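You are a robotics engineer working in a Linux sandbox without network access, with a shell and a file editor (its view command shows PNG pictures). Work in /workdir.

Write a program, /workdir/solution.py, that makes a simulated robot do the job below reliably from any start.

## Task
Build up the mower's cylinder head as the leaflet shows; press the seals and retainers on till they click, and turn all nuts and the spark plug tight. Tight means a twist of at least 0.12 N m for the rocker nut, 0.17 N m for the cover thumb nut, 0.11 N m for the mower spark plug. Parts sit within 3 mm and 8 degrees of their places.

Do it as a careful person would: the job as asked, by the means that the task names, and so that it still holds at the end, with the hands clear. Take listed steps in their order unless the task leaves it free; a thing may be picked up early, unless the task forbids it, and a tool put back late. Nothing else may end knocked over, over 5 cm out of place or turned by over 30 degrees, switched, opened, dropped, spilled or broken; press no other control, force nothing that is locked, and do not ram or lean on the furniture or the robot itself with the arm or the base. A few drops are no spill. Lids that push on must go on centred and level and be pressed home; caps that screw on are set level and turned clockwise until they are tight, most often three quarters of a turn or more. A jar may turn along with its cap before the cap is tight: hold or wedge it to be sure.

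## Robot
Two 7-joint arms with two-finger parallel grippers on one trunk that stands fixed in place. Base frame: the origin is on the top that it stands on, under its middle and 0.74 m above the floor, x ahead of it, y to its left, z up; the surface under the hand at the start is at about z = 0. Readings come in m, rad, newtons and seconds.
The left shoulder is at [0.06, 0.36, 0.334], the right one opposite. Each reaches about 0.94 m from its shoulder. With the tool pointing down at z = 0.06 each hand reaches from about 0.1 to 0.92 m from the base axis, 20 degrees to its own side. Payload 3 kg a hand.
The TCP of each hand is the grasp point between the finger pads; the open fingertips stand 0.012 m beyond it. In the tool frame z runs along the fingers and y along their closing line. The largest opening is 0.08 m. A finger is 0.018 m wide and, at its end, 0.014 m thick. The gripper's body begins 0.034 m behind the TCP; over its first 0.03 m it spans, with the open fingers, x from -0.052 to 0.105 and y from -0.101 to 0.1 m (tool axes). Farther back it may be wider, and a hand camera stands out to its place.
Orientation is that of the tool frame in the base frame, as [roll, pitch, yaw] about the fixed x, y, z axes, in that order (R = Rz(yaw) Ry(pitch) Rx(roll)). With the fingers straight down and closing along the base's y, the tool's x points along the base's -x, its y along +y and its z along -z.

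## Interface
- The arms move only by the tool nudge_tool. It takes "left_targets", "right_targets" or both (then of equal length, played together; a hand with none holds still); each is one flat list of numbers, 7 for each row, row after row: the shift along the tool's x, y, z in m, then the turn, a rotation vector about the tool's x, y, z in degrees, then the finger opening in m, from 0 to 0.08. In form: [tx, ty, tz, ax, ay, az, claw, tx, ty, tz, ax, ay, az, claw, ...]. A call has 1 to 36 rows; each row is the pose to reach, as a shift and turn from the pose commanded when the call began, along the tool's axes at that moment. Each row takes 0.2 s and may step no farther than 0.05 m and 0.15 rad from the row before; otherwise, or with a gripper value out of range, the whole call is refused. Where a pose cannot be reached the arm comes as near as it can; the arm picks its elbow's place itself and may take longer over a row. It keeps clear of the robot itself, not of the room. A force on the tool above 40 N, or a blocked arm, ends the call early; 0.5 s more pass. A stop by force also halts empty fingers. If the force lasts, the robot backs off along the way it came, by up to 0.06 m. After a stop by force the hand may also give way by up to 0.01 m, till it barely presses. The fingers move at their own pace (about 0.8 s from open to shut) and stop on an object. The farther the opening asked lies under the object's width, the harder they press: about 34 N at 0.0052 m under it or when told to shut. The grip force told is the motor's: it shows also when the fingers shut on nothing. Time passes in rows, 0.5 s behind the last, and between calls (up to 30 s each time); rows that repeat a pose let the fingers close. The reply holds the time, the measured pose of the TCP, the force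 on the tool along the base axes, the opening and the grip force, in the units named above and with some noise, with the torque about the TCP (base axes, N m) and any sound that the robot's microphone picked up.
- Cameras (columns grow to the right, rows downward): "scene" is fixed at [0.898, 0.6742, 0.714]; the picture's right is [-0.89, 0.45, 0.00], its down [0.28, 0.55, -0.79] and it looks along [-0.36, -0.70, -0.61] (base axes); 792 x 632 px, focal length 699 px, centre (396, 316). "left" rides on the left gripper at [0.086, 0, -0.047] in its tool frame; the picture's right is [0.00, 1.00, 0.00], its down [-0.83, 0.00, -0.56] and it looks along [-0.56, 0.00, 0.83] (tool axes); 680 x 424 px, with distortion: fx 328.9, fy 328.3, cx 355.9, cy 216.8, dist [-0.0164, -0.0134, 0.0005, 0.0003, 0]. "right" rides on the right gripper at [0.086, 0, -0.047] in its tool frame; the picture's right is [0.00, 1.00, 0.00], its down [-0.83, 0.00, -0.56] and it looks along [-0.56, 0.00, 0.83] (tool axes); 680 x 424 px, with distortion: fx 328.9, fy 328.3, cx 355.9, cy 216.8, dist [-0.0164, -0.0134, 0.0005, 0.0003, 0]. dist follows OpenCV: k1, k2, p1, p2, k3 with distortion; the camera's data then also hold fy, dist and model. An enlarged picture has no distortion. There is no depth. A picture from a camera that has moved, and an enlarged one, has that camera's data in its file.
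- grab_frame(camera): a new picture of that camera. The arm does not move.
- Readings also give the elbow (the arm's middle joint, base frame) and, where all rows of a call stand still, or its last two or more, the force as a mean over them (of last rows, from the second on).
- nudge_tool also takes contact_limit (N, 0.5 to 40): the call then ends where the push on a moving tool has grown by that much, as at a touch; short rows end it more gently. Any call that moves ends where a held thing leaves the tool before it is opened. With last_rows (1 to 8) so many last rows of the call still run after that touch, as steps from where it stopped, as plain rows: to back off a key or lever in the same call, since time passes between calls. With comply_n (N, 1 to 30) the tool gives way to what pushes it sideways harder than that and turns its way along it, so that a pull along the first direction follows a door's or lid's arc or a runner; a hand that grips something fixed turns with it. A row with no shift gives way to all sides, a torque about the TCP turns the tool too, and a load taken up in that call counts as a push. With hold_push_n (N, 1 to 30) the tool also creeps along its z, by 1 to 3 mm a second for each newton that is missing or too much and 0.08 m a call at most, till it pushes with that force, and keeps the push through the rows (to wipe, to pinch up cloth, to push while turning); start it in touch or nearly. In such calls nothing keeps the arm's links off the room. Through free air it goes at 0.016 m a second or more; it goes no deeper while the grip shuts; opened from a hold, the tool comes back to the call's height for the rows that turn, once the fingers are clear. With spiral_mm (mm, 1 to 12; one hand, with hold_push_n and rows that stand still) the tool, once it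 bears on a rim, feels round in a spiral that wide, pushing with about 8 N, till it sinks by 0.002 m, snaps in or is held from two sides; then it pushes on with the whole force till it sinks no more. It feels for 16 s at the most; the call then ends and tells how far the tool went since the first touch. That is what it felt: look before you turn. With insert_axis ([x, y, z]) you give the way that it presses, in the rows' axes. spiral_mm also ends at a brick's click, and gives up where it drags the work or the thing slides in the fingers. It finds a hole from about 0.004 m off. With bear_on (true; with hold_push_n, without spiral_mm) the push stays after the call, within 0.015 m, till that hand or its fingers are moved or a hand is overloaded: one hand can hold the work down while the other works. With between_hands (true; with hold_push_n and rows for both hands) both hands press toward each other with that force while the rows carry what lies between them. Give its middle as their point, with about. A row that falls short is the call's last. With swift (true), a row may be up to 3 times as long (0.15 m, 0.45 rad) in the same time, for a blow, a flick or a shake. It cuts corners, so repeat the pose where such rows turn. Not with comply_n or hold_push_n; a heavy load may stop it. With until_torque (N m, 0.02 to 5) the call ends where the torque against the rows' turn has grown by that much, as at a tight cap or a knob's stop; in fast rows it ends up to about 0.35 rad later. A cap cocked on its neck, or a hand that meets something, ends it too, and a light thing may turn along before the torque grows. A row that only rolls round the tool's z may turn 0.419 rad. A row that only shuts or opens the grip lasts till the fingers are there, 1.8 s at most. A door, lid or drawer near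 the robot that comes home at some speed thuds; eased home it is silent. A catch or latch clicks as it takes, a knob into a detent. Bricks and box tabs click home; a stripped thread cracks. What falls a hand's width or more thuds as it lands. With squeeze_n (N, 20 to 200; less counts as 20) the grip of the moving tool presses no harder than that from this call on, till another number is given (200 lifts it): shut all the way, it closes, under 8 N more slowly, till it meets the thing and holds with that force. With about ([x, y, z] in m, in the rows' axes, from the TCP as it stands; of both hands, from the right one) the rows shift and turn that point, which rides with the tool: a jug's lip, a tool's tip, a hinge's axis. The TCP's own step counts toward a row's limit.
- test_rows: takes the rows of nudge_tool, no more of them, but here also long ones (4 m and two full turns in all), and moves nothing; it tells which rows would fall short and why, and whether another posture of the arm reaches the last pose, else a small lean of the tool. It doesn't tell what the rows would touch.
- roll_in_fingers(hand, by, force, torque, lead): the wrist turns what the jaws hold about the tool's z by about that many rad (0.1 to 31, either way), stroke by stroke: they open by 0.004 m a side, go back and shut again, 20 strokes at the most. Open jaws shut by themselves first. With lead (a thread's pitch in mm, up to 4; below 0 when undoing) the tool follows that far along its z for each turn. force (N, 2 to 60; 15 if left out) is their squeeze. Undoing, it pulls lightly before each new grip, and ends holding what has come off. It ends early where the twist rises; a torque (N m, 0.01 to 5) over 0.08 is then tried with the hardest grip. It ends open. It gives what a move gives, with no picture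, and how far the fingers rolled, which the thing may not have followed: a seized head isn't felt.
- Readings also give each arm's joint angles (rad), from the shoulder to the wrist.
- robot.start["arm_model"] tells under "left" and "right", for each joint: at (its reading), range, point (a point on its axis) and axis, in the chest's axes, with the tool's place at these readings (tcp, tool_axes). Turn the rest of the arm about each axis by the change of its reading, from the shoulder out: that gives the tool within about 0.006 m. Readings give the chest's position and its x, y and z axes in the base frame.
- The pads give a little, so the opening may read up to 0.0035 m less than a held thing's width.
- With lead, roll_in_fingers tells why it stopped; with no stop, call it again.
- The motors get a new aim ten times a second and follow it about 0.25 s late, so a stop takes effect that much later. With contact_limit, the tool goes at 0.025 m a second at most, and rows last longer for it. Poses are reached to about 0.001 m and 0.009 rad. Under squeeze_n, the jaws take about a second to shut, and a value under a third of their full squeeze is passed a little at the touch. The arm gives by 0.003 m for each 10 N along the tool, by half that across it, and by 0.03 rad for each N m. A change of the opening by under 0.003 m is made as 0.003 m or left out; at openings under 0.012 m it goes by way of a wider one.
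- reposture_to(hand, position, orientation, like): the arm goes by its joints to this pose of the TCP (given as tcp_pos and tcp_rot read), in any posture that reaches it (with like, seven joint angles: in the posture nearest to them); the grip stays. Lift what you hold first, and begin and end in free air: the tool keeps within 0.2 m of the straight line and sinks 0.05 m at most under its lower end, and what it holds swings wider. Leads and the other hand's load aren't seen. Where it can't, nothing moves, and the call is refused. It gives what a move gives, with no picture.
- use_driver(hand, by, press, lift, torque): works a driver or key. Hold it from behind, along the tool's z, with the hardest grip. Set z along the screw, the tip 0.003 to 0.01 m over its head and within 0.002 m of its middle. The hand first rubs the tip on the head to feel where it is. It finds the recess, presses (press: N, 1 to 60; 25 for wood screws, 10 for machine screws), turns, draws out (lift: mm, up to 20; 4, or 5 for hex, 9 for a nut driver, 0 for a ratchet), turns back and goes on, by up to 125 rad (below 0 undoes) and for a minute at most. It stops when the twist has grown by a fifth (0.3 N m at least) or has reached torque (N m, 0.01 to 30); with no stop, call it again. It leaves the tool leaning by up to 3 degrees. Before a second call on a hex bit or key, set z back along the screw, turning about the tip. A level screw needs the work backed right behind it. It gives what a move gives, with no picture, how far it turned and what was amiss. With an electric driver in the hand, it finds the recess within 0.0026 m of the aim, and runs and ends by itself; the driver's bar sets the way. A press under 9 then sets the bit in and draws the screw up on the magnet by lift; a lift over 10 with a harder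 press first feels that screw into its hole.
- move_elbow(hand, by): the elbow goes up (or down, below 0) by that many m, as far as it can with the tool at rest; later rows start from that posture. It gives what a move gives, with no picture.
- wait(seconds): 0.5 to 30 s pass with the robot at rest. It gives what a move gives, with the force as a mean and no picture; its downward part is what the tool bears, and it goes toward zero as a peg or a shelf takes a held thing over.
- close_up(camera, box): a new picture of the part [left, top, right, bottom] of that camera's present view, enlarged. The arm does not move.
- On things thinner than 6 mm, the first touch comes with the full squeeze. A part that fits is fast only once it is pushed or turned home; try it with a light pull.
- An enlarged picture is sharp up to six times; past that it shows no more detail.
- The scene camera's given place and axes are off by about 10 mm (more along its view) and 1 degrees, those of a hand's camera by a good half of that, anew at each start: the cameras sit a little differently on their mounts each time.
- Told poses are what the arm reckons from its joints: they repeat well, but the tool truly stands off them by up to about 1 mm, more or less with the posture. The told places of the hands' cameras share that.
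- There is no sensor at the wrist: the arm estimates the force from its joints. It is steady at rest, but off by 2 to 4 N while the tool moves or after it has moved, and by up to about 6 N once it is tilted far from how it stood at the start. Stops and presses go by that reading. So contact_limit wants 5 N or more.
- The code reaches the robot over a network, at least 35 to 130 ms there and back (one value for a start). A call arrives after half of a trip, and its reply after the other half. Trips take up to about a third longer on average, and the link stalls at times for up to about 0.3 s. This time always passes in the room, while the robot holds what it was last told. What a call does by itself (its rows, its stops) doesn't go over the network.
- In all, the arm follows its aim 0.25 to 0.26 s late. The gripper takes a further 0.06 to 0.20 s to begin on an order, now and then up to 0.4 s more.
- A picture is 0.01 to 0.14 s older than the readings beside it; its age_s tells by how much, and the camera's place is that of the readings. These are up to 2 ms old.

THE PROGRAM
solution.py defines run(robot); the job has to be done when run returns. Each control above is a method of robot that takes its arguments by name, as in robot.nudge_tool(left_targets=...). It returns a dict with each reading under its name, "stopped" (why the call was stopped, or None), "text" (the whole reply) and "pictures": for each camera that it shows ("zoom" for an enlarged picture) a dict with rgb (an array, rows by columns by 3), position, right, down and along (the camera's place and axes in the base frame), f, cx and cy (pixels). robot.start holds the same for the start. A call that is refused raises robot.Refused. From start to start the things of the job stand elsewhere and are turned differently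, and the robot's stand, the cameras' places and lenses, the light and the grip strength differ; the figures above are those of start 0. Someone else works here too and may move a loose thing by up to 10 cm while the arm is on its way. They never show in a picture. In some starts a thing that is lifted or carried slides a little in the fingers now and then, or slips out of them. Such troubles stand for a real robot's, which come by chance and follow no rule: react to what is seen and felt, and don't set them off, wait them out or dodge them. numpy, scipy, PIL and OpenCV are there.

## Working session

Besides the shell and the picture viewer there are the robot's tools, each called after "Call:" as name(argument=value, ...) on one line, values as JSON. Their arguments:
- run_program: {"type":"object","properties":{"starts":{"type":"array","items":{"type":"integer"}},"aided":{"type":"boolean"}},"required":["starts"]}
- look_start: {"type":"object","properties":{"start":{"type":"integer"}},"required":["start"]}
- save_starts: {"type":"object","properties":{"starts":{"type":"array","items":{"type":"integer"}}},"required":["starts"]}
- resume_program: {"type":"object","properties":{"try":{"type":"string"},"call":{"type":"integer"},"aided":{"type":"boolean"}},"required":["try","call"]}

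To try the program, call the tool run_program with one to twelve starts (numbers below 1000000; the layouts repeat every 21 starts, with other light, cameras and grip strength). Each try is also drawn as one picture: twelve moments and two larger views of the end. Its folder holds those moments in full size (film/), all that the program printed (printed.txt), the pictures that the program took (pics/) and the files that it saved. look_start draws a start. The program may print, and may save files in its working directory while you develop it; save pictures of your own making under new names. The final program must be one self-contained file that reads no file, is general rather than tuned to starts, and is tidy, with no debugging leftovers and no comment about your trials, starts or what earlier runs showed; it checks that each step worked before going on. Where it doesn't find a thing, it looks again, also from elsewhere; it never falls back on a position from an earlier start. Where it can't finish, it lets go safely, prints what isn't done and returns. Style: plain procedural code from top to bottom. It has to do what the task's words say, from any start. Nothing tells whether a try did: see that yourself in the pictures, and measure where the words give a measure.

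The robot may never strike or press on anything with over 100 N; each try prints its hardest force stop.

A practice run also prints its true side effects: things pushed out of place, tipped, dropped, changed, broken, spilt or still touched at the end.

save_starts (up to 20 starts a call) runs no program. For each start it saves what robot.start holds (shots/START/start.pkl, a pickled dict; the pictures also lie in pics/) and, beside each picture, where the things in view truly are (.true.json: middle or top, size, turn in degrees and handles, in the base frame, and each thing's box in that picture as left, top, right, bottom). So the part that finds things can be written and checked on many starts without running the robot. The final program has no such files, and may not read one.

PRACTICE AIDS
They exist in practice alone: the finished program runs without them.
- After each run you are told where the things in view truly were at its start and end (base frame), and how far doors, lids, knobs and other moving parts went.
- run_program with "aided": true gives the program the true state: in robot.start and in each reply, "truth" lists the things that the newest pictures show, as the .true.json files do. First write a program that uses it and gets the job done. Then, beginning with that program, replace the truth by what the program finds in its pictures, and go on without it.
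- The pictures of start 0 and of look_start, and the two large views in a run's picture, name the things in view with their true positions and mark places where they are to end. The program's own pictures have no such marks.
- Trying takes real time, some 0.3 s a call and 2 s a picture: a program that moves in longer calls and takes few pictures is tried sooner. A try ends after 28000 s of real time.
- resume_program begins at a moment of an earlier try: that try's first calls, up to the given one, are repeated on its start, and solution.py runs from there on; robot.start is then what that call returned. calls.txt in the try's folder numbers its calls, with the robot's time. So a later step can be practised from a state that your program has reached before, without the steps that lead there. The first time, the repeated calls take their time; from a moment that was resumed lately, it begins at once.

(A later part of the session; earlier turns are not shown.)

Call:
run_program(starts=[37,27,100,101,102,103,105,106,107,108,109,110], aided=true)

```text
start 37: the program ran to its end; ended at 1708 s after 859 calls; force stops 0; side effects: none; picture: runs/031_start37/film.png
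truly, at the start (base frame, m): valve spring middle [0.567, 0.095, 0.015], turned 98.0 degrees; pushrod middle [0.397, 0.154, 0.055], turned 85.0 degrees; rocker arm middle [0.623, 0.222, 0.01], turned 68.0 degrees; valve spring middle [0.556, 0.151, 0.015], turned 93.0 degrees; pushrod middle [0.401, 0.196, 0.055], turned 85.0 degrees; rocker arm middle [0.482, 0.357, 0.01], turned 133.0 degrees; guide plate middle [0.651, -0.042, 0.01], turned 97.0 degrees; cork gasket middle [0.402, -0.275, 0.018], turned 110.0 degrees; rocker cover middle [0.605, -0.394, 0.049], turned 97.0 degrees; stem seal middle [0.635, 0.101, 0.006], turned 111.0 degrees; spring retainer middle [0.507, 0.082, 0.005], turned 108.0 degrees; rocker nut middle [0.522, 0.263, 0.008], turned 65.0 degrees; cover thumb nut middle [0.545, -0.149, 0.016], turned 58.0 degrees; stem seal middle [0.51, 0.188, 0.006], turned 57.0 degrees; spring retainer middle [0.468, 0.15, 0.005], turned 108.0 degrees; rocker nut middle [0.335, 0.185, 0.008], turned 127.0 degrees
truly, at the end (base frame, m): valve spring middle [0.385, -0.086, 0.1], turned 168.0 degrees; pushrod middle [0.439, -0.086, 0.082], turned 160.0 degrees; rocker arm middle [0.413, -0.033, 0.133], turned 90.0 degrees; valve spring middle [0.385, -0.034, 0.1], turned 163.0 degrees; pushrod middle [0.439, -0.034, 0.082], turned 162.0 degrees; rocker arm middle [0.413, -0.086, 0.133], turned 89.0 degrees; guide plate middle [0.427, -0.06, 0.095], turned 90.0 degrees; cork gasket middle [0.397, -0.164, 0.064], turned 127.0 degrees; rocker cover middle [0.605, -0.394, 0.049], turned 97.0 degrees; spring retainer middle [0.385, -0.086, 0.118], turned -172.0 degrees; rocker nut middle [0.415, -0.034, 0.146], turned -175.0 degrees; cover thumb nut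 middle [0.545, -0.149, 0.016], turned 58.0 degrees; stem seal middle [0.385, -0.034, 0.097], turned 127.0 degrees; spring retainer middle [0.385, -0.034, 0.118], turned -72.0 degrees; rocker nut middle [0.415, -0.086, 0.146], turned 6.0 degrees; cover thumb nut middle [0.625, -0.199, 0.016], turned 92.0 degrees
Setback in fitting the plate: the plate is not in the hand.
Setback in fitting the rocker: the rocker is no longer where it was.
Setback in fitting the gasket: stopped in row 8 (right hand): the held thing left the tool.
Setback in fitting the gasket: no gasket is to be found.
Setback in fitting the gasket: no gasket is to be found.
Setback in fitting the gasket: no gasket is to be found.
Stopped: no gasket is to be found.
Not done: gasket, cover, thumb nut, thumb nut, plug.

start 27: the program ran to its end; ended at 1739 s after 883 calls; force stops 0; side effects: none; picture: runs/031_start27/film.png
truly, at the start (base frame, m): valve spring middle [0.641, 0.022, 0.015], turned 75.0 degrees; pushrod middle [0.336, 0.286, 0.055], turned 62.0 degrees; rocker arm middle [0.588, 0.244, 0.01], turned 86.0 degrees; valve spring middle [0.556, 0.039, 0.015], turned 101.0 degrees; pushrod middle [0.356, 0.323, 0.055], turned 62.0 degrees; rocker arm middle [0.568, 0.334, 0.01], turned 86.0 degrees; guide plate middle [0.594, -0.117, 0.01], turned 123.0 degrees; cork gasket middle [0.369, -0.382, 0.018], turned 58.0 degrees; rocker cover middle [0.595, -0.373, 0.049], turned 79.0 degrees; stem seal middle [0.665, 0.127, 0.006], turned 102.0 degrees; spring retainer middle [0.418, 0.125, 0.005], turned 73.0 degrees; rocker nut middle [0.545, 0.146, 0.008], turned 128.0 degrees; cover thumb nut middle [0.521, -0.216, 0.016], turned 116.0 degrees; stem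 seal middle [0.614, 0.115, 0.006], turned 67.0 degrees; spring retainer middle [0.436, 0.182, 0.005], turned 117.0 degrees; rocker nut middle [0.592, 0.172, 0.008], turned 80.0 degrees
truly, at the end (base frame, m): cork gasket middle [0.415, -0.061, 0.087], turned 90.0 degrees; rocker cover middle [0.415, -0.059, 0.137], turned 90.0 degrees; cover thumb nut middle [0.415, -0.14, 0.109], turned 79.0 degrees; cover thumb nut middle [0.415, 0.02, 0.109], turned 18.0 degrees; mower spark plug middle [0.509, -0.06, 0.084], turned 131.0 degrees; ribbed board middle [0.369, -0.382, 0.008], turned 58.0 degrees; drilled block middle [0.359, 0.332, 0.018], turned 62.0 degrees
Setback in fitting the seal: stopped in row 12 (left hand): the held thing left the tool.
Setback in fitting the rocker: the rocker is not in the hand.
Setback in fitting the rocker: the fingers did not close on the rocker.
The cylinder head is built up.

start 100: the program ran to its end; ended at 1066 s after 529 calls; force stops 0; side effects: none; picture: runs/031_start100/film.png
truly, at the start (base frame, m): valve spring middle [0.567, 0.095, 0.015], turned 98.0 degrees; pushrod middle [0.398, 0.154, 0.055], turned 85.0 degrees; rocker arm middle [0.623, 0.222, 0.01], turned 68.0 degrees; valve spring middle [0.556, 0.151, 0.015], turned 93.0 degrees; pushrod middle [0.401, 0.196, 0.055], turned 85.0 degrees; rocker arm middle [0.482, 0.357, 0.01], turned 133.0 degrees; guide plate middle [0.651, -0.042, 0.01], turned 97.0 degrees; cork gasket middle [0.402, -0.275, 0.018], turned 110.0 degrees; rocker cover middle [0.605, -0.394, 0.049], turned 97.0 degrees; stem seal middle [0.635, 0.101, 0.006], turned 111.0 degrees; spring retainer middle [0.507, 0.081, 0.005], turned 108.0 degrees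; rocker nut middle [0.522, 0.263, 0.008], turned 65.0 degrees; cover thumb nut middle [0.545, -0.149, 0.016], turned 58.0 degrees; stem seal middle [0.51, 0.187, 0.006], turned 57.0 degrees; spring retainer middle [0.468, 0.15, 0.005], turned 108.0 degrees; rocker nut middle [0.335, 0.184, 0.008], turned 127.0 degrees
truly, at the end (base frame, m): pushrod middle [0.439, -0.086, 0.082], turned 155.0 degrees; rocker arm middle [0.413, -0.086, 0.133], turned 89.0 degrees; valve spring middle [0.385, -0.034, 0.1], turned 172.0 degrees; pushrod middle [0.439, -0.034, 0.082], turned 155.0 degrees; rocker arm middle [0.412, -0.034, 0.133], turned 89.0 degrees; guide plate middle [0.427, -0.06, 0.095], turned 90.0 degrees; cork gasket middle [0.414, -0.054, 0.104], turned 90.0 degrees; rocker cover middle [0.605, -0.394, 0.049], turned 97.0 degrees; spring retainer middle [0.385, -0.086, 0.118], turned -172.0 degrees; rocker nut middle [0.415, -0.034, 0.146], turned 160.0 degrees; cover thumb nut middle [0.545, -0.149, 0.016], turned 58.0 degrees; stem seal middle [0.385, -0.034, 0.097], turned 128.0 degrees; spring retainer middle [0.385, -0.034, 0.118], turned -72.0 degrees; rocker nut middle [0.415, -0.086, 0.146], turned 0.0 degrees; cover thumb nut middle [0.625, -0.199, 0.016], turned 92.0 degrees; mower spark plug middle [0.405, 0.249, 0.06], turned 85.0 degrees
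Setback in fitting the gasket: stopped in row 10 (right hand): the held thing left the tool.
Setback in fitting the gasket: there is no way to get hold of the gasket.
Setback in fitting the gasket: there is no way to get hold of the gasket.
Setback in fitting the gasket: there is no way to get hold of the gasket.
Setback in fitting the gasket: there is no way to get hold of the gasket.
Setback in fitting the gasket: there is no way to get hold of the gasket.
Setback in fitting the gasket: there is no way to get hold of the gasket.
Setback in fitting the gasket: there is no way to get hold of the gasket.
Setback in fitting the gasket: there is no way to get hold of the gasket.
Setback in fitting the gasket: there is no way to get hold of the gasket.
Stopped: the gasket could not be fitted.
Not done: gasket, cover, thumb nut, thumb nut, plug.

start 101: the program ran to its end; ended at 1292 s after 642 calls; force stops 0; side effects: none; picture: runs/031_start101/film.png
truly, at the start (base frame, m): valve spring middle [0.665, 0.038, 0.015], turned 76.0 degrees; pushrod middle [0.414, 0.164, 0.055], turned 115.0 degrees; rocker arm middle [0.549, 0.229, 0.01], turned 56.0 degrees; valve spring middle [0.546, 0.116, 0.015], turned 80.0 degrees; pushrod middle [0.397, 0.202, 0.055], turned 115.0 degrees; rocker arm middle [0.588, 0.335, 0.01], turned 97.0 degrees; guide plate middle [0.562, -0.018, 0.01], turned 95.0 degrees; cork gasket middle [0.317, -0.377, 0.018], turned 111.0 degrees; rocker cover middle [0.569, -0.419, 0.049], turned 89.0 degrees; stem seal middle [0.534, 0.158, 0.006], turned 77.0 degrees; spring retainer middle [0.513, 0.072, 0.005], turned 82.0 degrees; rocker nut middle [0.476, 0.214, 0.008], turned 93.0 degrees; cover thumb nut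 middle [0.552, -0.128, 0.016], turned 101.0 degrees; stem seal middle [0.655, 0.18, 0.006], turned 90.0 degrees; spring retainer middle [0.479, 0.143, 0.005], turned 87.0 degrees; rocker nut middle [0.572, 0.165, 0.008], turned 105.0 degrees
truly, at the end (base frame, m): cork gasket middle [0.414, -0.06, 0.087], turned 90.0 degrees; rocker cover middle [0.416, -0.06, 0.137], turned 90.0 degrees; cover thumb nut middle [0.415, -0.14, 0.109], turned 110.0 degrees; cover thumb nut middle [0.415, 0.02, 0.109], turned 64.0 degrees; mower spark plug middle [0.509, -0.06, 0.084], turned -159.0 degrees; ribbed board middle [0.317, -0.377, 0.008], turned 111.0 degrees; drilled block middle [0.393, 0.21, 0.018], turned 115.0 degrees
The cylinder head is built up.

start 102: the program ran to its end; ended at 1364 s after 683 calls; force stops 1, the hardest at 40 N; side effects: none; picture: runs/031_start102/film.png
truly, at the start (base frame, m): valve spring middle [0.634, 0.142, 0.015], turned 122.0 degrees; pushrod middle [0.252, 0.218, 0.055], turned 105.0 degrees; rocker arm middle [0.567, 0.339, 0.01], turned 106.0 degrees; valve spring middle [0.586, 0.286, 0.015], turned 55.0 degrees; pushrod middle [0.242, 0.259, 0.055], turned 105.0 degrees; rocker arm middle [0.577, 0.438, 0.01], turned 68.0 degrees; guide plate middle [0.594, -0.017, 0.01], turned 73.0 degrees; cork gasket middle [0.395, -0.313, 0.018], turned 86.0 degrees; rocker cover middle [0.56, -0.331, 0.049], turned 88.0 degrees; stem seal middle [0.57, 0.225, 0.006], turned 53.0 degrees; spring retainer middle [0.482, 0.218, 0.005], turned 89.0 degrees; rocker nut middle [0.427, 0.376, 0.008], turned 76.0 degrees; cover thumb nut middle [0.521, -0.122, 0.016], turned 67.0 degrees; stem seal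 middle [0.653, 0.184, 0.006], turned 66.0 degrees; spring retainer middle [0.432, 0.159, 0.005], turned 66.0 degrees; rocker nut middle [0.475, 0.407, 0.008], turned 68.0 degrees
truly, at the end (base frame, m): cork gasket middle [0.415, 0.04, 0.087], turned 90.0 degrees; rocker cover middle [0.416, 0.04, 0.137], turned 90.0 degrees; cover thumb nut middle [0.415, 0.12, 0.109], turned 45.0 degrees; mower spark plug middle [0.509, 0.04, 0.084], turned 130.0 degrees; ribbed board middle [0.395, -0.313, 0.008], turned 86.0 degrees; drilled block middle [0.239, 0.268, 0.018], turned 105.0 degrees
The cylinder head is built up.

start 103: the program ran to its end; ended at 1374 s after 658 calls; force stops 3, the hardest at 42 N; side effects: none; picture: runs/031_start103/film.png
truly, at the start (base frame, m): valve spring middle [0.443, 0.062, 0.015], turned 118.0 degrees; pushrod middle [0.389, 0.133, 0.055], turned 80.0 degrees; rocker arm middle [0.584, 0.234, 0.01], turned 84.0 degrees; valve spring middle [0.567, 0.07, 0.015], turned 59.0 degrees; pushrod middle [0.396, 0.175, 0.055], turned 80.0 degrees; rocker arm middle [0.484, 0.356, 0.01], turned 126.0 degrees; guide plate middle [0.636, -0.005, 0.01], turned 90.0 degrees; cork gasket middle [0.399, -0.247, 0.018], turned 96.0 degrees; rocker cover middle [0.591, -0.368, 0.049], turned 86.0 degrees; stem seal middle [0.623, 0.057, 0.006], turned 91.0 degrees; spring retainer middle [0.482, 0.107, 0.005], turned 83.0 degrees; rocker nut middle [0.521, 0.255, 0.008], turned 100.0 degrees; cover thumb nut middle [0.506, -0.222, 0.016], turned 83.0 degrees; stem seal middle [0.59, 0.166, 0.006], turned 104.0 degrees; spring retainer middle [0.541, 0.159, 0.005], turned 72.0 degrees; rocker nut middle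 [0.541, 0.298, 0.008], turned 80.0 degrees
truly, at the end (base frame, m): cork gasket middle [0.415, -0.061, 0.087], turned 90.0 degrees; rocker cover middle [0.415, -0.059, 0.137], turned 90.0 degrees; cover thumb nut middle [0.415, -0.14, 0.109], turned 10.0 degrees; cover thumb nut middle [0.415, 0.02, 0.109], turned 113.0 degrees; mower spark plug middle [0.509, -0.06, 0.084], turned 170.0 degrees; ribbed board middle [0.399, -0.247, 0.008], turned 96.0 degrees; drilled block middle [0.396, 0.184, 0.018], turned 80.0 degrees
The cylinder head is built up.

start 105: the program ran to its end; ended at 1376 s after 703 calls; force stops 0; side effects: none; picture: runs/031_start105/film.png
truly, at the start (base frame, m): valve spring middle [0.571, 0.022, 0.015], turned 83.0 degrees; pushrod middle [0.403, 0.285, 0.055], turned 108.0 degrees; rocker arm middle [0.619, 0.23, 0.01], turned 62.0 degrees; valve spring middle [0.453, 0.072, 0.015], turned 70.0 degrees; pushrod middle [0.39, 0.324, 0.055], turned 108.0 degrees; rocker arm middle [0.621, 0.295, 0.01], turned 77.0 degrees; guide plate middle [0.642, -0.02, 0.01], turned 99.0 degrees; cork gasket middle [0.311, -0.337, 0.018], turned 101.0 degrees; rocker cover middle [0.598, -0.407, 0.049], turned 104.0 degrees; stem seal middle [0.66, 0.133, 0.006], turned 95.0 degrees; spring retainer middle [0.377, 0.154, 0.005], turned 66.0 degrees; rocker nut middle [0.365, 0.206, 0.008], turned 77.0 degrees; cover thumb nut middle [0.66, -0.236, 0.016], turned 109.0 degrees; stem seal middle [0.671, 0.066, 0.006], turned 78.0 degrees; spring retainer middle [0.515, 0.083, 0.005], turned 119.0 degrees; rocker nut middle [0.482, 0.183, 0.008], turned 67.0 degrees
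truly, at the end (base frame, m): cork gasket middle [0.415, -0.061, 0.087], turned 90.0 degrees; rocker cover middle [0.415, -0.059, 0.137], turned 90.0 degrees; cover thumb nut middle [0.415, -0.14, 0.109], turned 50.0 degrees; cover thumb nut middle [0.415, 0.02, 0.109], turned 49.0 degrees; mower spark plug middle [0.509, -0.06, 0.084], turned -174.0 degrees; drilled block middle [0.386, 0.333, 0.018], turned 108.0 degrees; ribbed board middle [0.311, -0.337, 0.008], turned 101.0 degrees
Setback in fitting the rocker: the rocker is no longer where it was.
Setback in fitting the rocker: stopped in row 10 (left hand): the held thing left the tool.
Setback in fitting the cover: stopped in row 4 (right hand): the held thing left the tool.
The cylinder head is built up.

start 106: the program ran to its end; ended at 1300 s after 642 calls; force stops 0; side effects: none; picture: runs/031_start106/film.png
truly, at the start (base frame, m): valve spring middle [0.592, 0.129, 0.015], turned 84.0 degrees; pushrod middle [0.393, 0.287, 0.055], turned 100.0 degrees; rocker arm middle [0.628, 0.331, 0.01], turned 61.0 degrees; valve spring middle [0.549, 0.298, 0.015], turned 97.0 degrees; pushrod middle [0.385, 0.329, 0.055], turned 100.0 degrees; rocker arm middle [0.519, 0.447, 0.01], turned 104.0 degrees; guide plate middle [0.628, 0.051, 0.01], turned 56.0 degrees; cork gasket middle [0.408, -0.306, 0.018], turned 96.0 degrees; rocker cover middle [0.567, -0.257, 0.049], turned 89.0 degrees; stem seal middle [0.649, 0.149, 0.006], turned 62.0 degrees; spring retainer middle [0.528, 0.183, 0.005], turned 114.0 degrees; rocker nut middle [0.408, 0.226, 0.008], turned 74.0 degrees; cover thumb nut middle [0.62, -0.108, 0.016], turned 93.0 degrees; stem seal middle [0.661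, 0.223, 0.006], turned 124.0 degrees; spring retainer middle [0.494, 0.245, 0.005], turned 56.0 degrees; rocker nut middle [0.468, 0.292, 0.008], turned 117.0 degrees
truly, at the end (base frame, m): cork gasket middle [0.414, 0.04, 0.087], turned 90.0 degrees; rocker cover middle [0.415, 0.041, 0.137], turned 90.0 degrees; cover thumb nut middle [0.415, -0.04, 0.109], turned 45.0 degrees; cover thumb nut middle [0.415, 0.12, 0.109], turned 38.0 degrees; mower spark plug middle [0.509, 0.04, 0.084], turned 170.0 degrees; drilled block middle [0.383, 0.338, 0.018], turned 100.0 degrees; ribbed board middle [0.408, -0.306, 0.008], turned 96.0 degrees
The cylinder head is built up.

start 107: the program ran to its end; ended at 1429 s after 693 calls; force stops 1, the hardest at 40 N; side effects: none; picture: runs/031_start107/film.png
truly, at the start (base frame, m): valve spring middle [0.556, 0.104, 0.015], turned 85.0 degrees; pushrod middle [0.232, 0.251, 0.055], turned 65.0 degrees; rocker arm middle [0.642, 0.314, 0.01], turned 90.0 degrees; valve spring middle [0.45, 0.162, 0.015], turned 82.0 degrees; pushrod middle [0.25, 0.289, 0.055], turned 65.0 degrees; rocker arm middle [0.548, 0.332, 0.01], turned 80.0 degrees; guide plate middle [0.639, 0.049, 0.01], turned 111.0 degrees; cork gasket middle [0.422, -0.308, 0.018], turned 100.0 degrees; rocker cover middle [0.597, -0.269, 0.049], turned 104.0 degrees; stem seal middle [0.64, 0.181, 0.006], turned 99.0 degrees; spring retainer middle [0.496, 0.154, 0.005], turned 126.0 degrees; rocker nut middle [0.342, 0.274, 0.008], turned 108.0 degrees; cover thumb nut middle [0.618, -0.03, 0.016], turned 109.0 degrees; stem seal middle [0.546, 0.182, 0.006], turned 92.0 degrees; spring retainer middle [0.535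, 0.275, 0.005], turned 67.0 degrees; rocker nut middle [0.514, 0.378, 0.008], turned 51.0 degrees
truly, at the end (base frame, m): cork gasket middle [0.415, 0.039, 0.087], turned -90.0 degrees; rocker cover middle [0.415, 0.041, 0.137], turned 90.0 degrees; cover thumb nut middle [0.415, 0.12, 0.109], turned 81.0 degrees; mower spark plug middle [0.509, 0.04, 0.084], turned 120.0 degrees; ribbed board middle [0.422, -0.308, 0.008], turned 100.0 degrees; drilled block middle [0.253, 0.297, 0.018], turned 65.0 degrees
The cylinder head is built up.

start 108: the program ran to its end; ended at 1275 s after 622 calls; force stops 0; side effects: none; picture: runs/031_start108/film.png
truly, at the start (base frame, m): valve spring middle [0.454, 0.292, 0.015], turned 81.0 degrees; pushrod middle [0.364, 0.28, 0.055], turned 81.0 degrees; rocker arm middle [0.566, 0.309, 0.01], turned 105.0 degrees; valve spring middle [0.582, 0.257, 0.015], turned 104.0 degrees; pushrod middle [0.371, 0.321, 0.055], turned 81.0 degrees; rocker arm middle [0.457, 0.456, 0.01], turned 115.0 degrees; guide plate middle [0.575, 0.051, 0.01], turned 114.0 degrees; cork gasket middle [0.41, -0.27, 0.018], turned 90.0 degrees; rocker cover middle [0.585, -0.26, 0.049], turned 115.0 degrees; stem seal middle [0.563, 0.123, 0.006], turned 118.0 degrees; spring retainer middle [0.638, 0.146, 0.005], turned 72.0 degrees; rocker nut middle [0.449, 0.234, 0.008], turned 91.0 degrees; cover thumb nut middle [0.548, -0.067, 0.016], turned 62.0 degrees; stem seal middle [0.496, 0.156, 0.006], turned 57.0 degrees; spring retainer middle [0.519, 0.213, 0.005], turned 61.0 degrees; rocker nut middle [0.516, 0.378, 0.008], turned 87.0 degrees
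truly, at the end (base frame, m): cork gasket middle [0.415, 0.039, 0.087], turned 90.0 degrees; rocker cover middle [0.415, 0.041, 0.137], turned 90.0 degrees; cover thumb nut middle [0.415, 0.12, 0.109], turned 25.0 degrees; cover thumb nut middle [0.415, -0.04, 0.109], turned 65.0 degrees; mower spark plug middle [0.509, 0.04, 0.084], turned 150.0 degrees; drilled block middle [0.372, 0.331, 0.018], turned 81.0 degrees; ribbed board middle [0.41, -0.27, 0.008], turned 90.0 degrees
The cylinder head is built up.

start 109: the program ran to its end; ended at 1242 s after 636 calls; force stops 0; side effects: none; picture: runs/031_start109/film.png
truly, at the start (base frame, m): valve spring middle [0.463, 0.083, 0.015], turned 90.0 degrees; pushrod middle [0.354, 0.126, 0.055], turned 71.0 degrees; rocker arm middle [0.592, 0.222, 0.01], turned 57.0 degrees; valve spring middle [0.572, 0.064, 0.015], turned 102.0 degrees; pushrod middle [0.368, 0.166, 0.055], turned 71.0 degrees; rocker arm middle [0.54, 0.289, 0.01], turned 112.0 degrees; guide plate middle [0.64, 0.022, 0.01], turned 105.0 degrees; cork gasket middle [0.405, -0.333, 0.018], turned 57.0 degrees; rocker cover middle [0.623, -0.34, 0.049], turned 89.0 degrees; stem seal middle [0.639, 0.102, 0.006], turned 97.0 degrees; spring retainer middle [0.527, 0.094, 0.005], turned 79.0 degrees; rocker nut middle [0.489, 0.2, 0.008], turned 127.0 degrees; cover thumb nut middle [0.576, -0.161, 0.016], turned 111.0 degrees; stem seal middle [0.529, 0.198, 0.006], turned 96.0 degrees; spring retainer middle [0.461, 0.155, 0.005], turned 63.0 degrees; rocker nut middle [0.445, 0.266, 0.008], turned 61.0 degrees
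truly, at the end (base frame, m): cork gasket middle [0.415, -0.06, 0.087], turned 90.0 degrees; rocker cover middle [0.415, -0.059, 0.137], turned 90.0 degrees; cover thumb nut middle [0.415, 0.02, 0.109], turned 88.0 degrees; cover thumb nut middle [0.415, -0.14, 0.109], turned -5.0 degrees; mower spark plug middle [0.509, -0.06, 0.084], turned 164.0 degrees; ribbed board middle [0.405, -0.333, 0.008], turned 57.0 degrees; drilled block middle [0.37, 0.175, 0.018], turned 71.0 degrees
The cylinder head is built up.

start 110: the program ran to its end; ended at 1429 s after 688 calls; force stops 0; side effects: none; picture: runs/031_start110/film.png
truly, at the start (base frame, m): valve spring middle [0.623, 0.067, 0.015], turned 84.0 degrees; pushrod middle [0.308, 0.287, 0.055], turned 111.0 degrees; rocker arm middle [0.537, 0.326, 0.01], turned 83.0 degrees; valve spring middle [0.557, 0.249, 0.015], turned 98.0 degrees; pushrod middle [0.293, 0.326, 0.055], turned 111.0 degrees; rocker arm middle [0.602, 0.37, 0.01], turned 94.0 degrees; guide plate middle [0.597, -0.024, 0.01], turned 78.0 degrees; cork gasket middle [0.407, -0.235, 0.018], turned 77.0 degrees; rocker cover middle [0.584, -0.302, 0.049], turned 78.0 degrees; stem seal middle [0.489, 0.148, 0.006], turned 61.0 degrees; spring retainer middle [0.601, 0.119, 0.005], turned 122.0 degrees; rocker nut middle [0.498, 0.246, 0.008], turned 69.0 degrees; cover thumb nut middle [0.62, -0.136, 0.016], turned 105.0 degrees; stem seal middle [0.618, 0.224, 0.006], turned 80.0 degrees; spring retainer middle [0.563, 0.192, 0.005], turned 97.0 degrees; rocker nut middle [0.479, 0.428, 0.008], turned 105.0 degrees
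truly, at the end (base frame, m): cork gasket middle [0.415, 0.04, 0.087], turned 90.0 degrees; rocker cover middle [0.415, 0.041, 0.137], turned 90.0 degrees; cover thumb nut middle [0.415, 0.12, 0.109], turned 117.0 degrees; mower spark plug middle [0.509, 0.04, 0.084], turned 161.0 degrees; drilled block middle [0.289, 0.334, 0.018], turned 111.0 degrees; ribbed board middle [0.407, -0.235, 0.008], turned 77.0 degrees
The cylinder head is built up.
```

```bash
cd /workdir; for r in 031_start37 031_start100; do n=$(grep -n "STEP gasket" runs/$r/log.txt | head -1 | cut -d: -f1); tail -n +$n runs/$r/log.txt | grep -v "  rate" | head -42 | cut -c1-220; echo; done
```

```text
 469    793  1311 STEP gasket right 0 0 90
 471    799  1318 elbow [0.00 0.61 0.54] [-0.02 0.41 0.65]
 473    800  1323 scan gasket(402,-275) board(402,-275) rack(400,205) plug(404,249) cover(605,-393) thumb nut(546,-148) thumb nut(624,-199)
 474    800  1327 above gasket 1.00 [-0.1 -0.0 0.2] [1.00]
 474    800  1327 plan gasket 109.90 0.00 23.90
 476    807  1333 before gasket 0.85 [0.0 -0.1 0.2] 
 479    811  1338 shut gasket 10.90 33.20 [-0.5 0.0 0.1]
 481    812  1342 in hand gasket 0.86 [-0.1 -0.0 0.3] [0.3 0.3 0.0]
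 482    814  1346   ! nudge_tool None stopped in row 8 (right hand): the held thing left the tool; the commanded pose is now the measured one
 482    814  1346 TROUBLE stopped in row 8 (right hand): the held thing left the tool [([397, -164, 64], 127.0, 37, [-2, 131])]
 483    814  1347   truth [([397, -164, 64], 127.0, 37, [-2, 130])]
 487    820  1354 search gasket 0 [0.0 0.0 0.0] 11
 493    831  1371 examine gasket 0 [0.0 0.0 0.0] [[([397, -164, 64], 127.0, 37, [-2, 130])]]
 493    831  1371 examine gasket 0 [0.0 0.0 0.0] 
 493    831  1371 examine gasket 0 [0.0 0.0 0.0] 
 493    831  1373 examined gasket -37.39 [408.0 -272.8 18.3] 9.78
 500    850  1398 examine gasket 0 [0.0 0.0 0.0] [[([397, -164, 64], 127.0, 37, [-2, 130])]]
 500    850  1398 examine gasket 0 [0.0 0.0 0.0] 
 500    850  1398 examine gasket 0 [0.0 0.0 0.0] 
 500    850  1400 examined gasket -937.31 [404.9 209.0 3.8] 1.41
 506    867  1425 examine gasket 0 [0.0 0.0 0.0] [[([397, -164, 64], 127.0, 37, [-2, 130])]]
 506    867  1425 examine gasket 0 [0.0 0.0 0.0] 
 506    867  1425 examine gasket 0 [0.0 0.0 0.0] 
 506    867  1427 examined gasket -1012.60 [406.7 202.7 7.8] 3.76
 511    884  1449 examine gasket 0 [0.0 0.0 0.0] [[([397, -164, 64], 127.0, 37, [-2, 130])]]
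 511    884  1449 examine gasket 0 [0.0 0.0 0.0] 
 511    884  1450 examined gasket -106.51 [409.5 -71.6 3.7] 0.72
 520    897  1469 search gasket 0 [0.0 0.0 0.0] 19
 520    897  1469 search gasket 0 [0.0 0.0 0.0] 19
 520    897  1469 search gasket 0 [0.0 0.0 0.0] 19
 520    897  1469 search gasket 0 [0.0 0.0 0.0] 19
 527    912  1493 examine gasket 0 [0.0 0.0 0.0] [[([397, -164, 64], 127.0, 37, [-2, 130])]]
 527    912  1493 examine gasket 0 [0.0 0.0 0.0] 
 527    912  1493 examine gasket 0 [0.0 0.0 0.0] 
 527    912  1495 examined gasket 0.00 [382.7 -281.5 15.6] 8.03
 534    931  1523 examine gasket 0 [0.0 0.0 0.0] [[([397, -164, 64], 127.0, 37, [-2, 130])]]
 534    931  1523 examine gasket 0 [0.0 0.0 0.0] 
 534    931  1523 examine gasket 0 [0.0 0.0 0.0] 
 534    931  1524 examined gasket -1007.47 [406.1 201.9 10.2] 5.26
 540    949  1551 examine gasket 0 [0.0 0.0 0.0] [[([397, -164, 64], 127.0, 37, [-2, 130])]]
 540    949  1551 examine gasket 0 [0.0 0.0 0.0] 
 540    949  1551 examine gasket 0 [0.0 0.0 0.0] 

 406    692  1163 STEP gasket right 0 0 90
 408    697  1169 elbow [-0.02 0.52 0.61] [-0.01 0.36 0.65]
 410    699  1173 scan gasket(403,-275) board(403,-275) rack(401,205) plug(405,249) cover(605,-394) thumb nut(547,-148) thumb nut(626,-199)
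 411    699  1174 above gasket 1.00 [-0.2 -0.1 0.1] [1.00]
 411    699  1174 plan gasket 109.74 0.00 23.90
 413    706  1180 before gasket 0.83 [-0.3 0.1 0.1] 
 417    710  1184 shut gasket 10.70 40.90 [-0.0 -0.3 -0.4]
 419    712  1188 in hand gasket 0.97 [-0.3 -0.1 -0.3] [0.2 0.2 -0.0]
 420    714  1191   ! nudge_tool None stopped in row 10 (right hand): the held thing left the tool; the commanded pose is now the measured one
 420    714  1191 TROUBLE stopped in row 10 (right hand): the held thing left the tool [([414, -54, 104], 90.0, 10, [91, 117])]
 421    714  1193   truth [([414, -54, 104], 90.0, 15, [87, 121])]
 425    720  1200 search gasket 0 [0.0 0.0 0.0] 7
 432    736  1217 examine gasket 0 [0.0 0.0 0.0] [[([414, -54, 104], 90.0, 0, [102, 106])]]
 432    736  1217 examine gasket 0 [0.0 0.0 0.0] 
 432    736  1217 examine gasket 0 [0.0 0.0 0.0] 
 432    736  1219 examined gasket -833.50 [398.3 208.9 8.1] 3.58
 438    755  1242 examine gasket 0 [0.0 0.0 0.0] [[([414, -54, 104], 90.0, 0, [102, 106])]]
 438    755  1242 examine gasket 0 [0.0 0.0 0.0] 
 438    755  1242 examine gasket 0 [0.0 0.0 0.0] 
 438    755  1244 examined gasket -105.07 [414.4 -92.6 26.1] 14.98
 445    775  1269 examine gasket 0 [0.0 0.0 0.0] [[([414, -54, 104], 90.0, 0, [102, 106])]]
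 445    775  1269 examine gasket 0 [0.0 0.0 0.0] 
 445    775  1269 examine gasket 0 [0.0 0.0 0.0] 
 445    775  1271 examined gasket -666.45 [397.4 202.9 7.6] 3.24
 447    782  1285 examine gasket 0 [0.0 0.0 0.0] [[([414, -54, 104], 90.0, 0, [102, 106])]]
 447    782  1286 examined gasket 41.23 [402.1 -101.9 9.0] 2.50
 449    791  1296 elbow [-0.02 0.46 0.63] [-0.02 0.39 0.65]
 451    794  1303 examine gasket 0 [0.0 0.0 0.0] [[([414, -54, 104], 90.0, 0, [102, 106])]]
 451    794  1303 examined gasket -0.00 [420.2 -73.1 2.2] 0.00
 461    808  1327 scan cover(605,-394) rack(402,205) plug(406,250) gasket(411,-272) board(411,-272) thumb nut(625,-199) thumb nut(546,-148)
 463    813  1332 scan cover(605,-394) rack(402,205) plug(406,250) gasket(411,-272) board(411,-272) thumb nut(546,-148) thumb nut(625,-199)
 464    813  1334 above gasket 0.60 [-0.7 0.6 0.0] [0.60]
 470    825  1354 examine gasket 0 [0.0 0.0 0.0] [[([414, -54, 104], 90.0, 0, [102, 106])]]
 470    825  1354 examine gasket 0 [0.0 0.0 0.0] 
 470    825  1354 examine gasket 0 [0.0 0.0 0.0] 
 470    825  1356 examined gasket -87.01 [407.1 -271.2 22.4] 12.77
 480    843  1384 scan cover(605,-393) rack(403,204) plug(407,248) gasket(413,-271) board(413,-271) thumb nut(625,-199) thumb nut(546,-149)
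 482    847  1390 scan cover(605,-393) rack(403,204) plug(407,248) gasket(413,-271) board(413,-271) thumb nut(547,-148) thumb nut(625,-199)
 483    847  1392 above gasket 0.68 [6.4 2.1 0.0] [0.68]
 489    859  1410 examine gasket 0 [0.0 0.0 0.0] [[([414, -54, 104], 90.0, 0, [102, 106])]]
 489    859  1410 examine gasket 0 [0.0 0.0 0.0] 
 489    859  1410 examine gasket 0 [0.0 0.0 0.0] 
```

View /workdir/runs/031_start37/film.png

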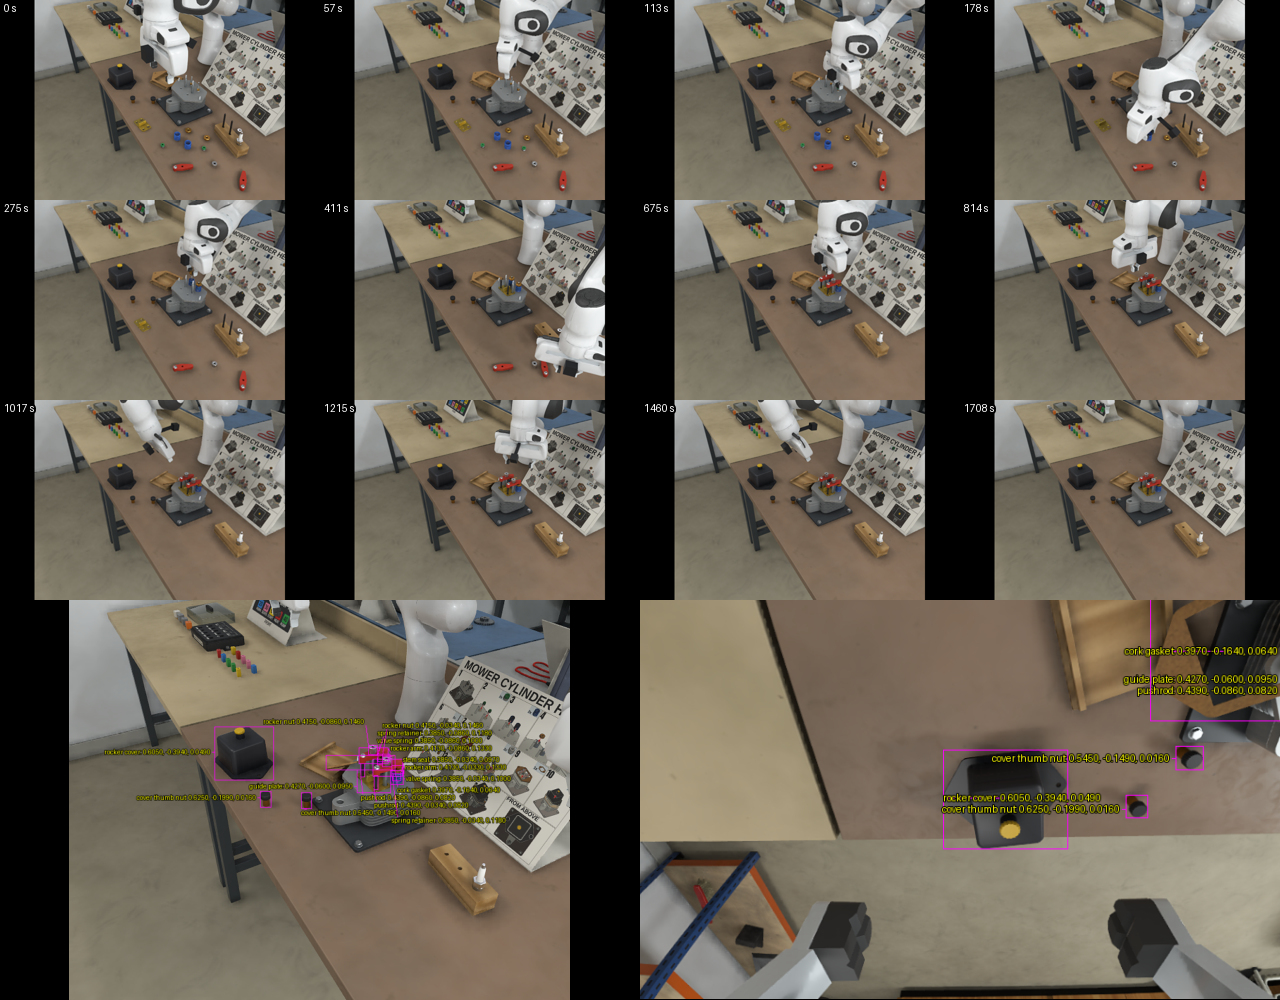

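View /workdir/runs/031_start100/film.png

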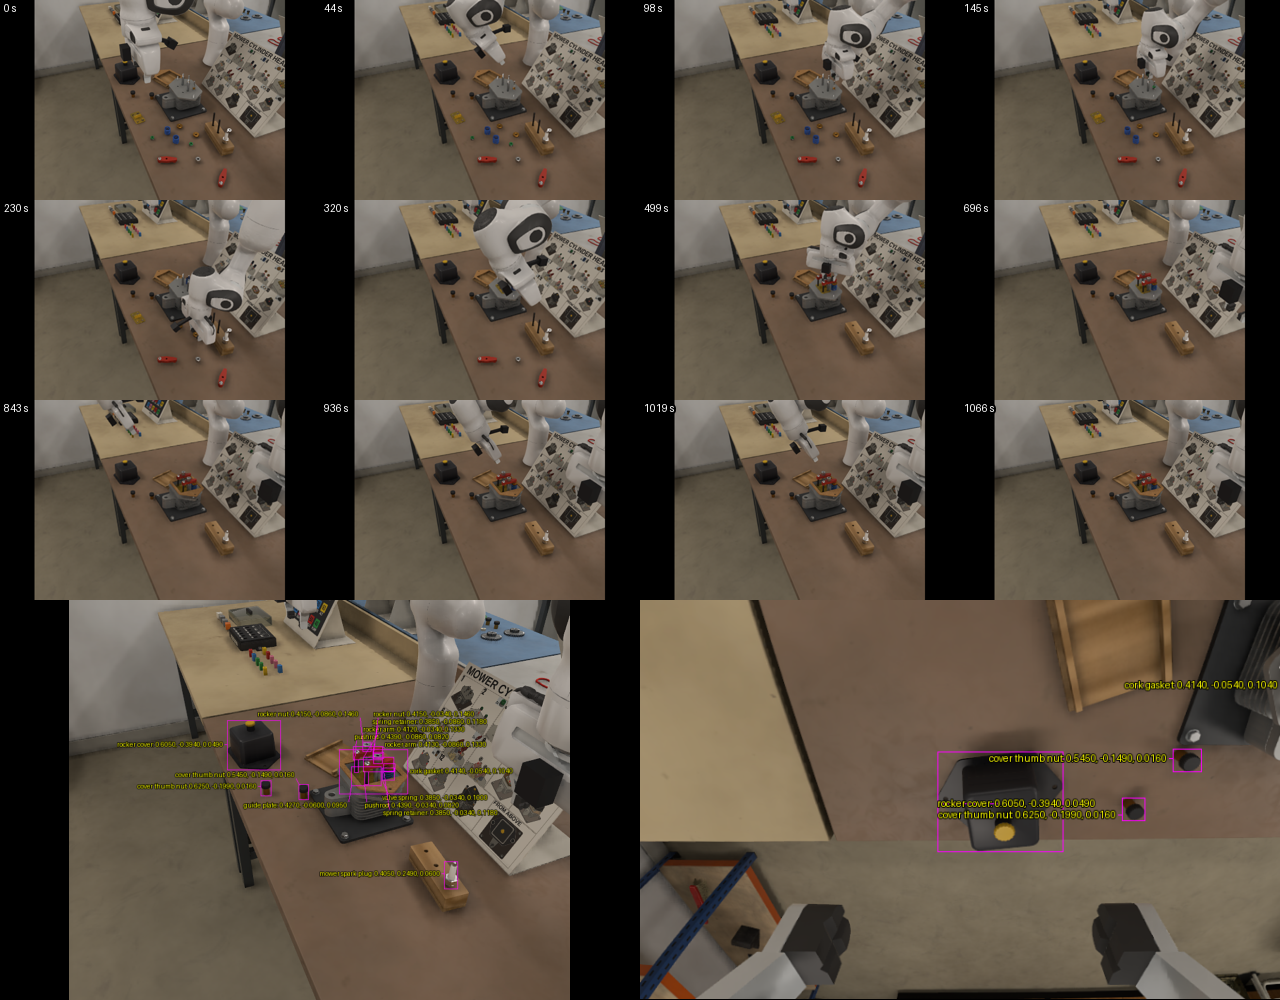

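```bash
cd /workdir; cat harness.py; cat exprun.py; cat exp4.py; cat picm.py; cat t27.py
```

```text
"""Development only: wraps the robot so that replies are logged, and replays such logs."""
import pickle, time, cv2, numpy as np, importlib.util, sys, os, traceback
def load(path='/workdir/prog.py'):
    spec=importlib.util.spec_from_file_location('prog',path); m=importlib.util.module_from_spec(spec); spec.loader.exec_module(m); return m
def pack(r):
    r=dict(r)
    if r.get('pictures'):
        r['pictures']={k:dict(p,rgb=cv2.imencode('.png',np.ascontiguousarray(p['rgb']))[1]) for k,p in r['pictures'].items()}
    return r
def unpack(r):
    r=dict(r)
    if r.get('pictures'): r['pictures']={k:dict(p,rgb=cv2.imdecode(p['rgb'],1)) for k,p in r['pictures'].items()}
    return r
class Logged:
    def __init__(s,robot):
        s._r=robot; s.start=robot.start; s.Refused=robot.Refused; s._f=open('replies.pkl','wb'); s.n=0; s.clock=0; s.last=robot.start
        pickle.dump(('start',{},pack(robot.start)),s._f)
    def __getattr__(s,name):
        def f(**kw):
            try: r=getattr(s._r,name)(**kw)
            except s.Refused as e:
                pickle.dump((name,kw,{'refused':str(e)}),s._f); s._f.flush(); raise
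            s.n+=1; s.clock=r.get('clock',s.clock); s.last=r
            pickle.dump((name,kw,pack(r)),s._f); s._f.flush(); return r
        return f
def records(d):
    f=open(os.path.join(d,'replies.pkl'),'rb')
    while True:
        try: yield pickle.load(f)
        except EOFError: return
class End(BaseException): pass
class Replay:
    class Refused(Exception): pass
    def __init__(s,d):
        s._it=records(d); s.start=unpack(next(s._it)[2]); s.n=0; s.clock=0; s.last=s.start
    def __getattr__(s,name):
        def f(**kw):
            try: n,k,r=next(s._it)
            except StopIteration: raise End('log ends')
            if n!=name: raise End(f'diverged at call {s.n+1}: log has {n}, program asks {name}')
            if 'refused' in r: raise s.Refused(r['refused'])
            s.n+=1; s.clock=r.get('clock',s.clock); s.last=unpack(r); return s.last
        return f
def overlay(P,shot,kind,frame,others=(),text='',k=1):
    im=cv2.resize(np.ascontiguousarray(shot['rgb'][:,:,::-1]),None,fx=k,fy=k,interpolation=cv2.INTER_CUBIC) if k!=1 else np.ascontiguousarray(shot['rgb'][:,:,::-1])
    pts,al,w=P.outline(shot,kind,frame,others)
    if len(pts):
        px,n=P.drawn(shot,frame,pts,al); off,tr=P.nearest_edges(shot,px,n,2.5)
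        for a,o,t in zip(px,off,tr): cv2.circle(im,tuple(int(round(q)) for q in (a+.5)*k-.5),2,(0,255,0) if t>0 and abs(o)<2 else (0,0,255),-1)
    cv2.putText(im,text,(4,22),0,0.75,(0,255,255),2)
    return im
def mont(ims,cols,path,sc=1):
    ims=[cv2.resize(i,None,fx=sc,fy=sc,interpolation=cv2.INTER_AREA) for i in ims]
    h=max(i.shape[0] for i in ims); w=max(i.shape[1] for i in ims)
    M=np.zeros((-(-len(ims)//cols)*h,cols*w,3),np.uint8)
    for k,i in enumerate(ims): M[k//cols*h:k//cols*h+i.shape[0],k%cols*w:k%cols*w+i.shape[1]]=i
    cv2.imwrite(path,M)
NAMES={'seal':'stem seal','spring':'valve spring','retainer':'spring retainer','plate':'guide plate','rocker':'rocker arm','rocker nut':'rocker nut','pushrod':'pushrod','gasket':'cork gasket','cover':'rocker cover','thumb nut':'cover thumb nut','plug':'spark plug'}
def _truth(s,kind,every=False):
    return [([round(c*1000) for c in t['centre']],t['yaw'],t['tilt'],[round(c*1000) for c in t['foot_top_z']]) for t in s.last.get('truth') or [] if NAMES[kind] in t['name'] and (every or t['centre'][2]>.06)]
Logged.truth=_truth; Replay.truth=_truth
def _spin(s,kind,axis):
    T=[t for t in s.truth(kind) if np.hypot(*(np.array(t[0][:2])-axis[:2,3]))<6]
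    return f'{T[0][1]:.0f}/{T[0][3][0]}' if T else '-'
Logged.spin=_spin; Replay.spin=_spin
def fmt(x):
    if isinstance(x,np.ndarray): return '['+' '.join(f'{v:.1f}' for v in x.ravel())+']'
    if isinstance(x,(float,np.floating)): return f'{x:.2f}'
    if isinstance(x,list) and x and isinstance(x[0],(float,np.floating)): return '['+' '.join(f'{v:.2f}' for v in x)+']'
    return str(x)
def attach(P,robot,log='log.txt',fits='fits.pkl'):
    f=open(log,'w'); g=open(fits,'wb'); t0=time.time()
    def note(*a): f.write(f'{robot.n:4d} {robot.clock:6.0f} {time.time()-t0:5.0f} '+' '.join(fmt(x) for x in a)+'\n'); f.flush()
    def seen(tag,shot,kind,frame,match,others,guess,extra=''):
        note(tag,kind,match,frame[:3,3]-guess[:3,3],extra)
        pickle.dump(dict(tag=tag,kind=kind,frame=frame,match=match,guess=guess,others=[dict(kind=o['kind'],pose=o['pose']) for o in others],mount=dict(P.state['mount']),head=dict(P.state['head']),tint=dict(P.state['table_tint']),shot={k:v for k,v in shot.items() if k in('hand','wide','opening','tool','call','f','fy','cx','cy','dist')}),g); g.flush()
    P.note=note; P.seen=seen
def fits(P,d):
    """the logged fits of a run, with their pictures"""
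    F=[]; g=open(os.path.join(d,'fits.pkl'),'rb')
    while True:
        try: F.append(pickle.load(g))
        except EOFError: break
    want={f['shot']['call'] for f in F}; pics={}; n=0
    for name,kw,r in records(d):
        if name=='start' or 'refused' in r: continue
        n+=1
        if n in want: pics[n]=list(r['pictures'].values())[0]['rgb']
    for f in F: f['png']=pics[f['shot']['call']]; f['dir']=d
    return F
def shot_of(P,f):
    s=dict(f['shot']); s['rgb']=cv2.imdecode(f['png'],1); s['smooth']=cv2.GaussianBlur(s['rgb'].astype(np.float32),(0,0),1.); P.state['mount']=dict(f['mount']); P.state['head']=f['head']; P.state['table_tint']=f.get('tint',{}); return s
import sys; sys.path.insert(0,'/workdir')
import harness, shutil
def run(robot):
    shutil.copy('/workdir/prog.py','prog.py'); shutil.copy('/workdir/EXP.py','exp.py'); P=harness.load('prog.py'); robot=harness.Logged(robot); harness.attach(P,robot); harness.load('exp.py').go(P,robot)
"""drops parts and has the program recover them"""
import numpy as np,os,re,harness,traceback
from numpy.linalg import inv,norm
def go(P,robot):
    S=P.state; seed=int(re.findall(r'start(\d+)',os.getcwd()+' start0')[0]); rng=np.random.default_rng(seed)
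    P.begin(robot); S['wanted']={s[0] for s in P.STEPS}; P.survey()
    steps={s[0]:s for s in P.STEPS[::-1]}
    kinds=[k for k in steps if k not in('cover','gasket')]; rng.shuffle(kinds); kinds+=['gasket']*(seed%2)
    for kind in kinds:
        _,hand,u,v,yaw=steps[kind]; P.note('STEP',kind,hand,u,v,yaw)
        try:
            P.fetch(hand,kind)
            axis=S['head'][hand]@P.pose(u,v,0,yaw); goal=P.raised(P.seat_for(axis,kind,P.PARTS[kind]['entry']+3),10)@inv(S['load']['held'])
            h=P.carrying_height(kind); a=P.tcp(hand); w=[a,P.raised(a,max(0,h-a[2,3])),P.raised(goal,max(0,h-goal[2,3]))]
            if kind in P.ROUND+('rocker','plate') and rng.random()<.6:
                for t in rng.permutation(np.arange(-180,180,30)):
                    g=P.tool(*(a[:2,3]+rng.uniform(-25,25,2)),rng.uniform(110,150),t,rng.uniform(60,80))
                    if P.reachable(hand,g) and P.gripper_room(hand,g,40,P.obstacles(hand))>15: break
                P.travel(hand,g); P.jaws(hand,40)
            else:
                poses=P.line(hand,w[0],w[1])+P.line(hand,w[1],w[2])
                k=int(rng.integers(1,max(2,int(len(poses)*(.4 if kind in('cover','gasket') else .6))+1)))
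                poses=poses[:k+3][:36]; P.play(hand,poses,[0 if i<k else P.PARTS[kind]['width']+12 for i in range(len(poses))])
            P.jaws(hand,0); P.free_hand(hand); P.note('dropped',S['lost'][1])
            for attempt in range(4):
                try:
                    P.fetch(hand,kind); P.note('RECOVERED',kind,robot.truth(kind,True)); P.put_down(hand); break
                except P.Trouble as e:
                    P.note('TROUBLE',e)
                    for either in P.HANDS: P.free_hand(either)
                    if 'no way' in str(e) or 'to be found' in str(e): break
        except P.Trouble as e:
            P.note('TROUBLE',e)
            for either in P.HANDS: P.free_hand(either)
        except Exception: P.note('CRASH',traceback.format_exc().replace('\n','|')); S['load']=None; P.free_hand(hand)
        S['lost']=None
import sys,glob,cv2,harness,os,json
d,lo,hi=sys.argv[1],int(sys.argv[2]),int(sys.argv[3]); pat=sys.argv[4] if len(sys.argv)>4 else ''
ims=[]
for f in sorted(glob.glob(f'runs/{d}/pics/*{pat}*.png'),key=lambda f:int(os.path.basename(f).split('_')[0])):
    n=int(os.path.basename(f).split('_')[0])
    if lo<=n<=hi:
        im=cv2.imread(f); cv2.putText(im,os.path.basename(f),(4,30),0,1.1,(0,255,255),3); ims.append(im)
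cols=int(sys.argv[5]) if len(sys.argv)>5 else 5
harness.mont(ims,cols,'pics/a.png',2.4/cols); print(len(ims))
"""re-rates logged examinations of given kinds in given runs"""
import harness,pickle,sys,numpy as np,glob,time
P=harness.load(); S=P.state; P.note=P.seen=lambda *a:0
kinds=sys.argv[1].split(',')
for d in sorted(sum((glob.glob('runs/%s*'%a) for a in sys.argv[2:]),[])):
    L=open(d+'/log.txt').read()
    if not any('examined '+k in L for k in kinds): continue
    F=[f for f in harness.fits(P,d) if f['tag']=='examine' and f['kind'] in kinds]; G=[]
    for f in F:
        if G and f['kind']==G[-1][0]['kind'] and np.allclose(f['frame'],G[-1][0]['frame']) and f['shot']['call']-G[-1][-1]['shot']['call']<5 and len(G[-1])<3: G[-1].append(f)
        else: G.append([f])
    for g in G:
        shots=[harness.shot_of(P,f) for f in g]; f=g[0]; kind=f['kind']; spot=f['frame'][:3,3]; P.obstacles=lambda *a: f['others']; t=time.process_time()
        spot=np.array([*spot[:2],P.table_height(f['shot']['hand'])]) if kind in P.LARGE else spot; size=np.linalg.norm(P.SKINS[kind]-P.SKINS[kind].mean(0),axis=1).max(); log=[]; P.note=lambda *a: log.append(a)
        R=[P.rate(shots,kind,q,spot[2]) for q in P.attitudes(shots[0],kind,spot,size if kind in P.LARGE else 10+.4*size)]
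        sc,b=max(R,key=lambda r:r[0]); old=[l.split('examined')[1] for l in L.split('\n') if 'examined' in l and int(l.split()[0])==g[-1]['shot']['call']]
        print(d[5:],g[-1]['shot']['call'],'spot',spot.round(),'new',round(sc),P.place_of(P.middle_of(kind,b['pose'])).round(1),round(P.angle_between(b['pose'],P.pose()),1),'floor',round(b['floor'],1),'old',old,[round(l[2],2) for l in log],round(time.process_time()-t),flush=True)
```

```bash
cd /workdir; python3 picm.py 031_start37 484 512 "" 4; nproc; free -g | head -2
```

```text
2
               total        used        free      shared  buff/cache   available
Mem:               3           0           3           0           0           3Traceback (most recent call last):
  File "/workdir/picm.py", line 9, in <module>
    harness.mont(ims,cols,'pics/a.png',2.4/cols); print(len(ims))
    ~~~~~~~~~~~~^^^^^^^^^^^^^^^^^^^^^^^^^^^^^^^^
  File "/workdir/harness.py", line 54, in mont
    h=max(i.shape[0] for i in ims); w=max(i.shape[1] for i in ims)
ValueError: max() iterable argument is empty
```

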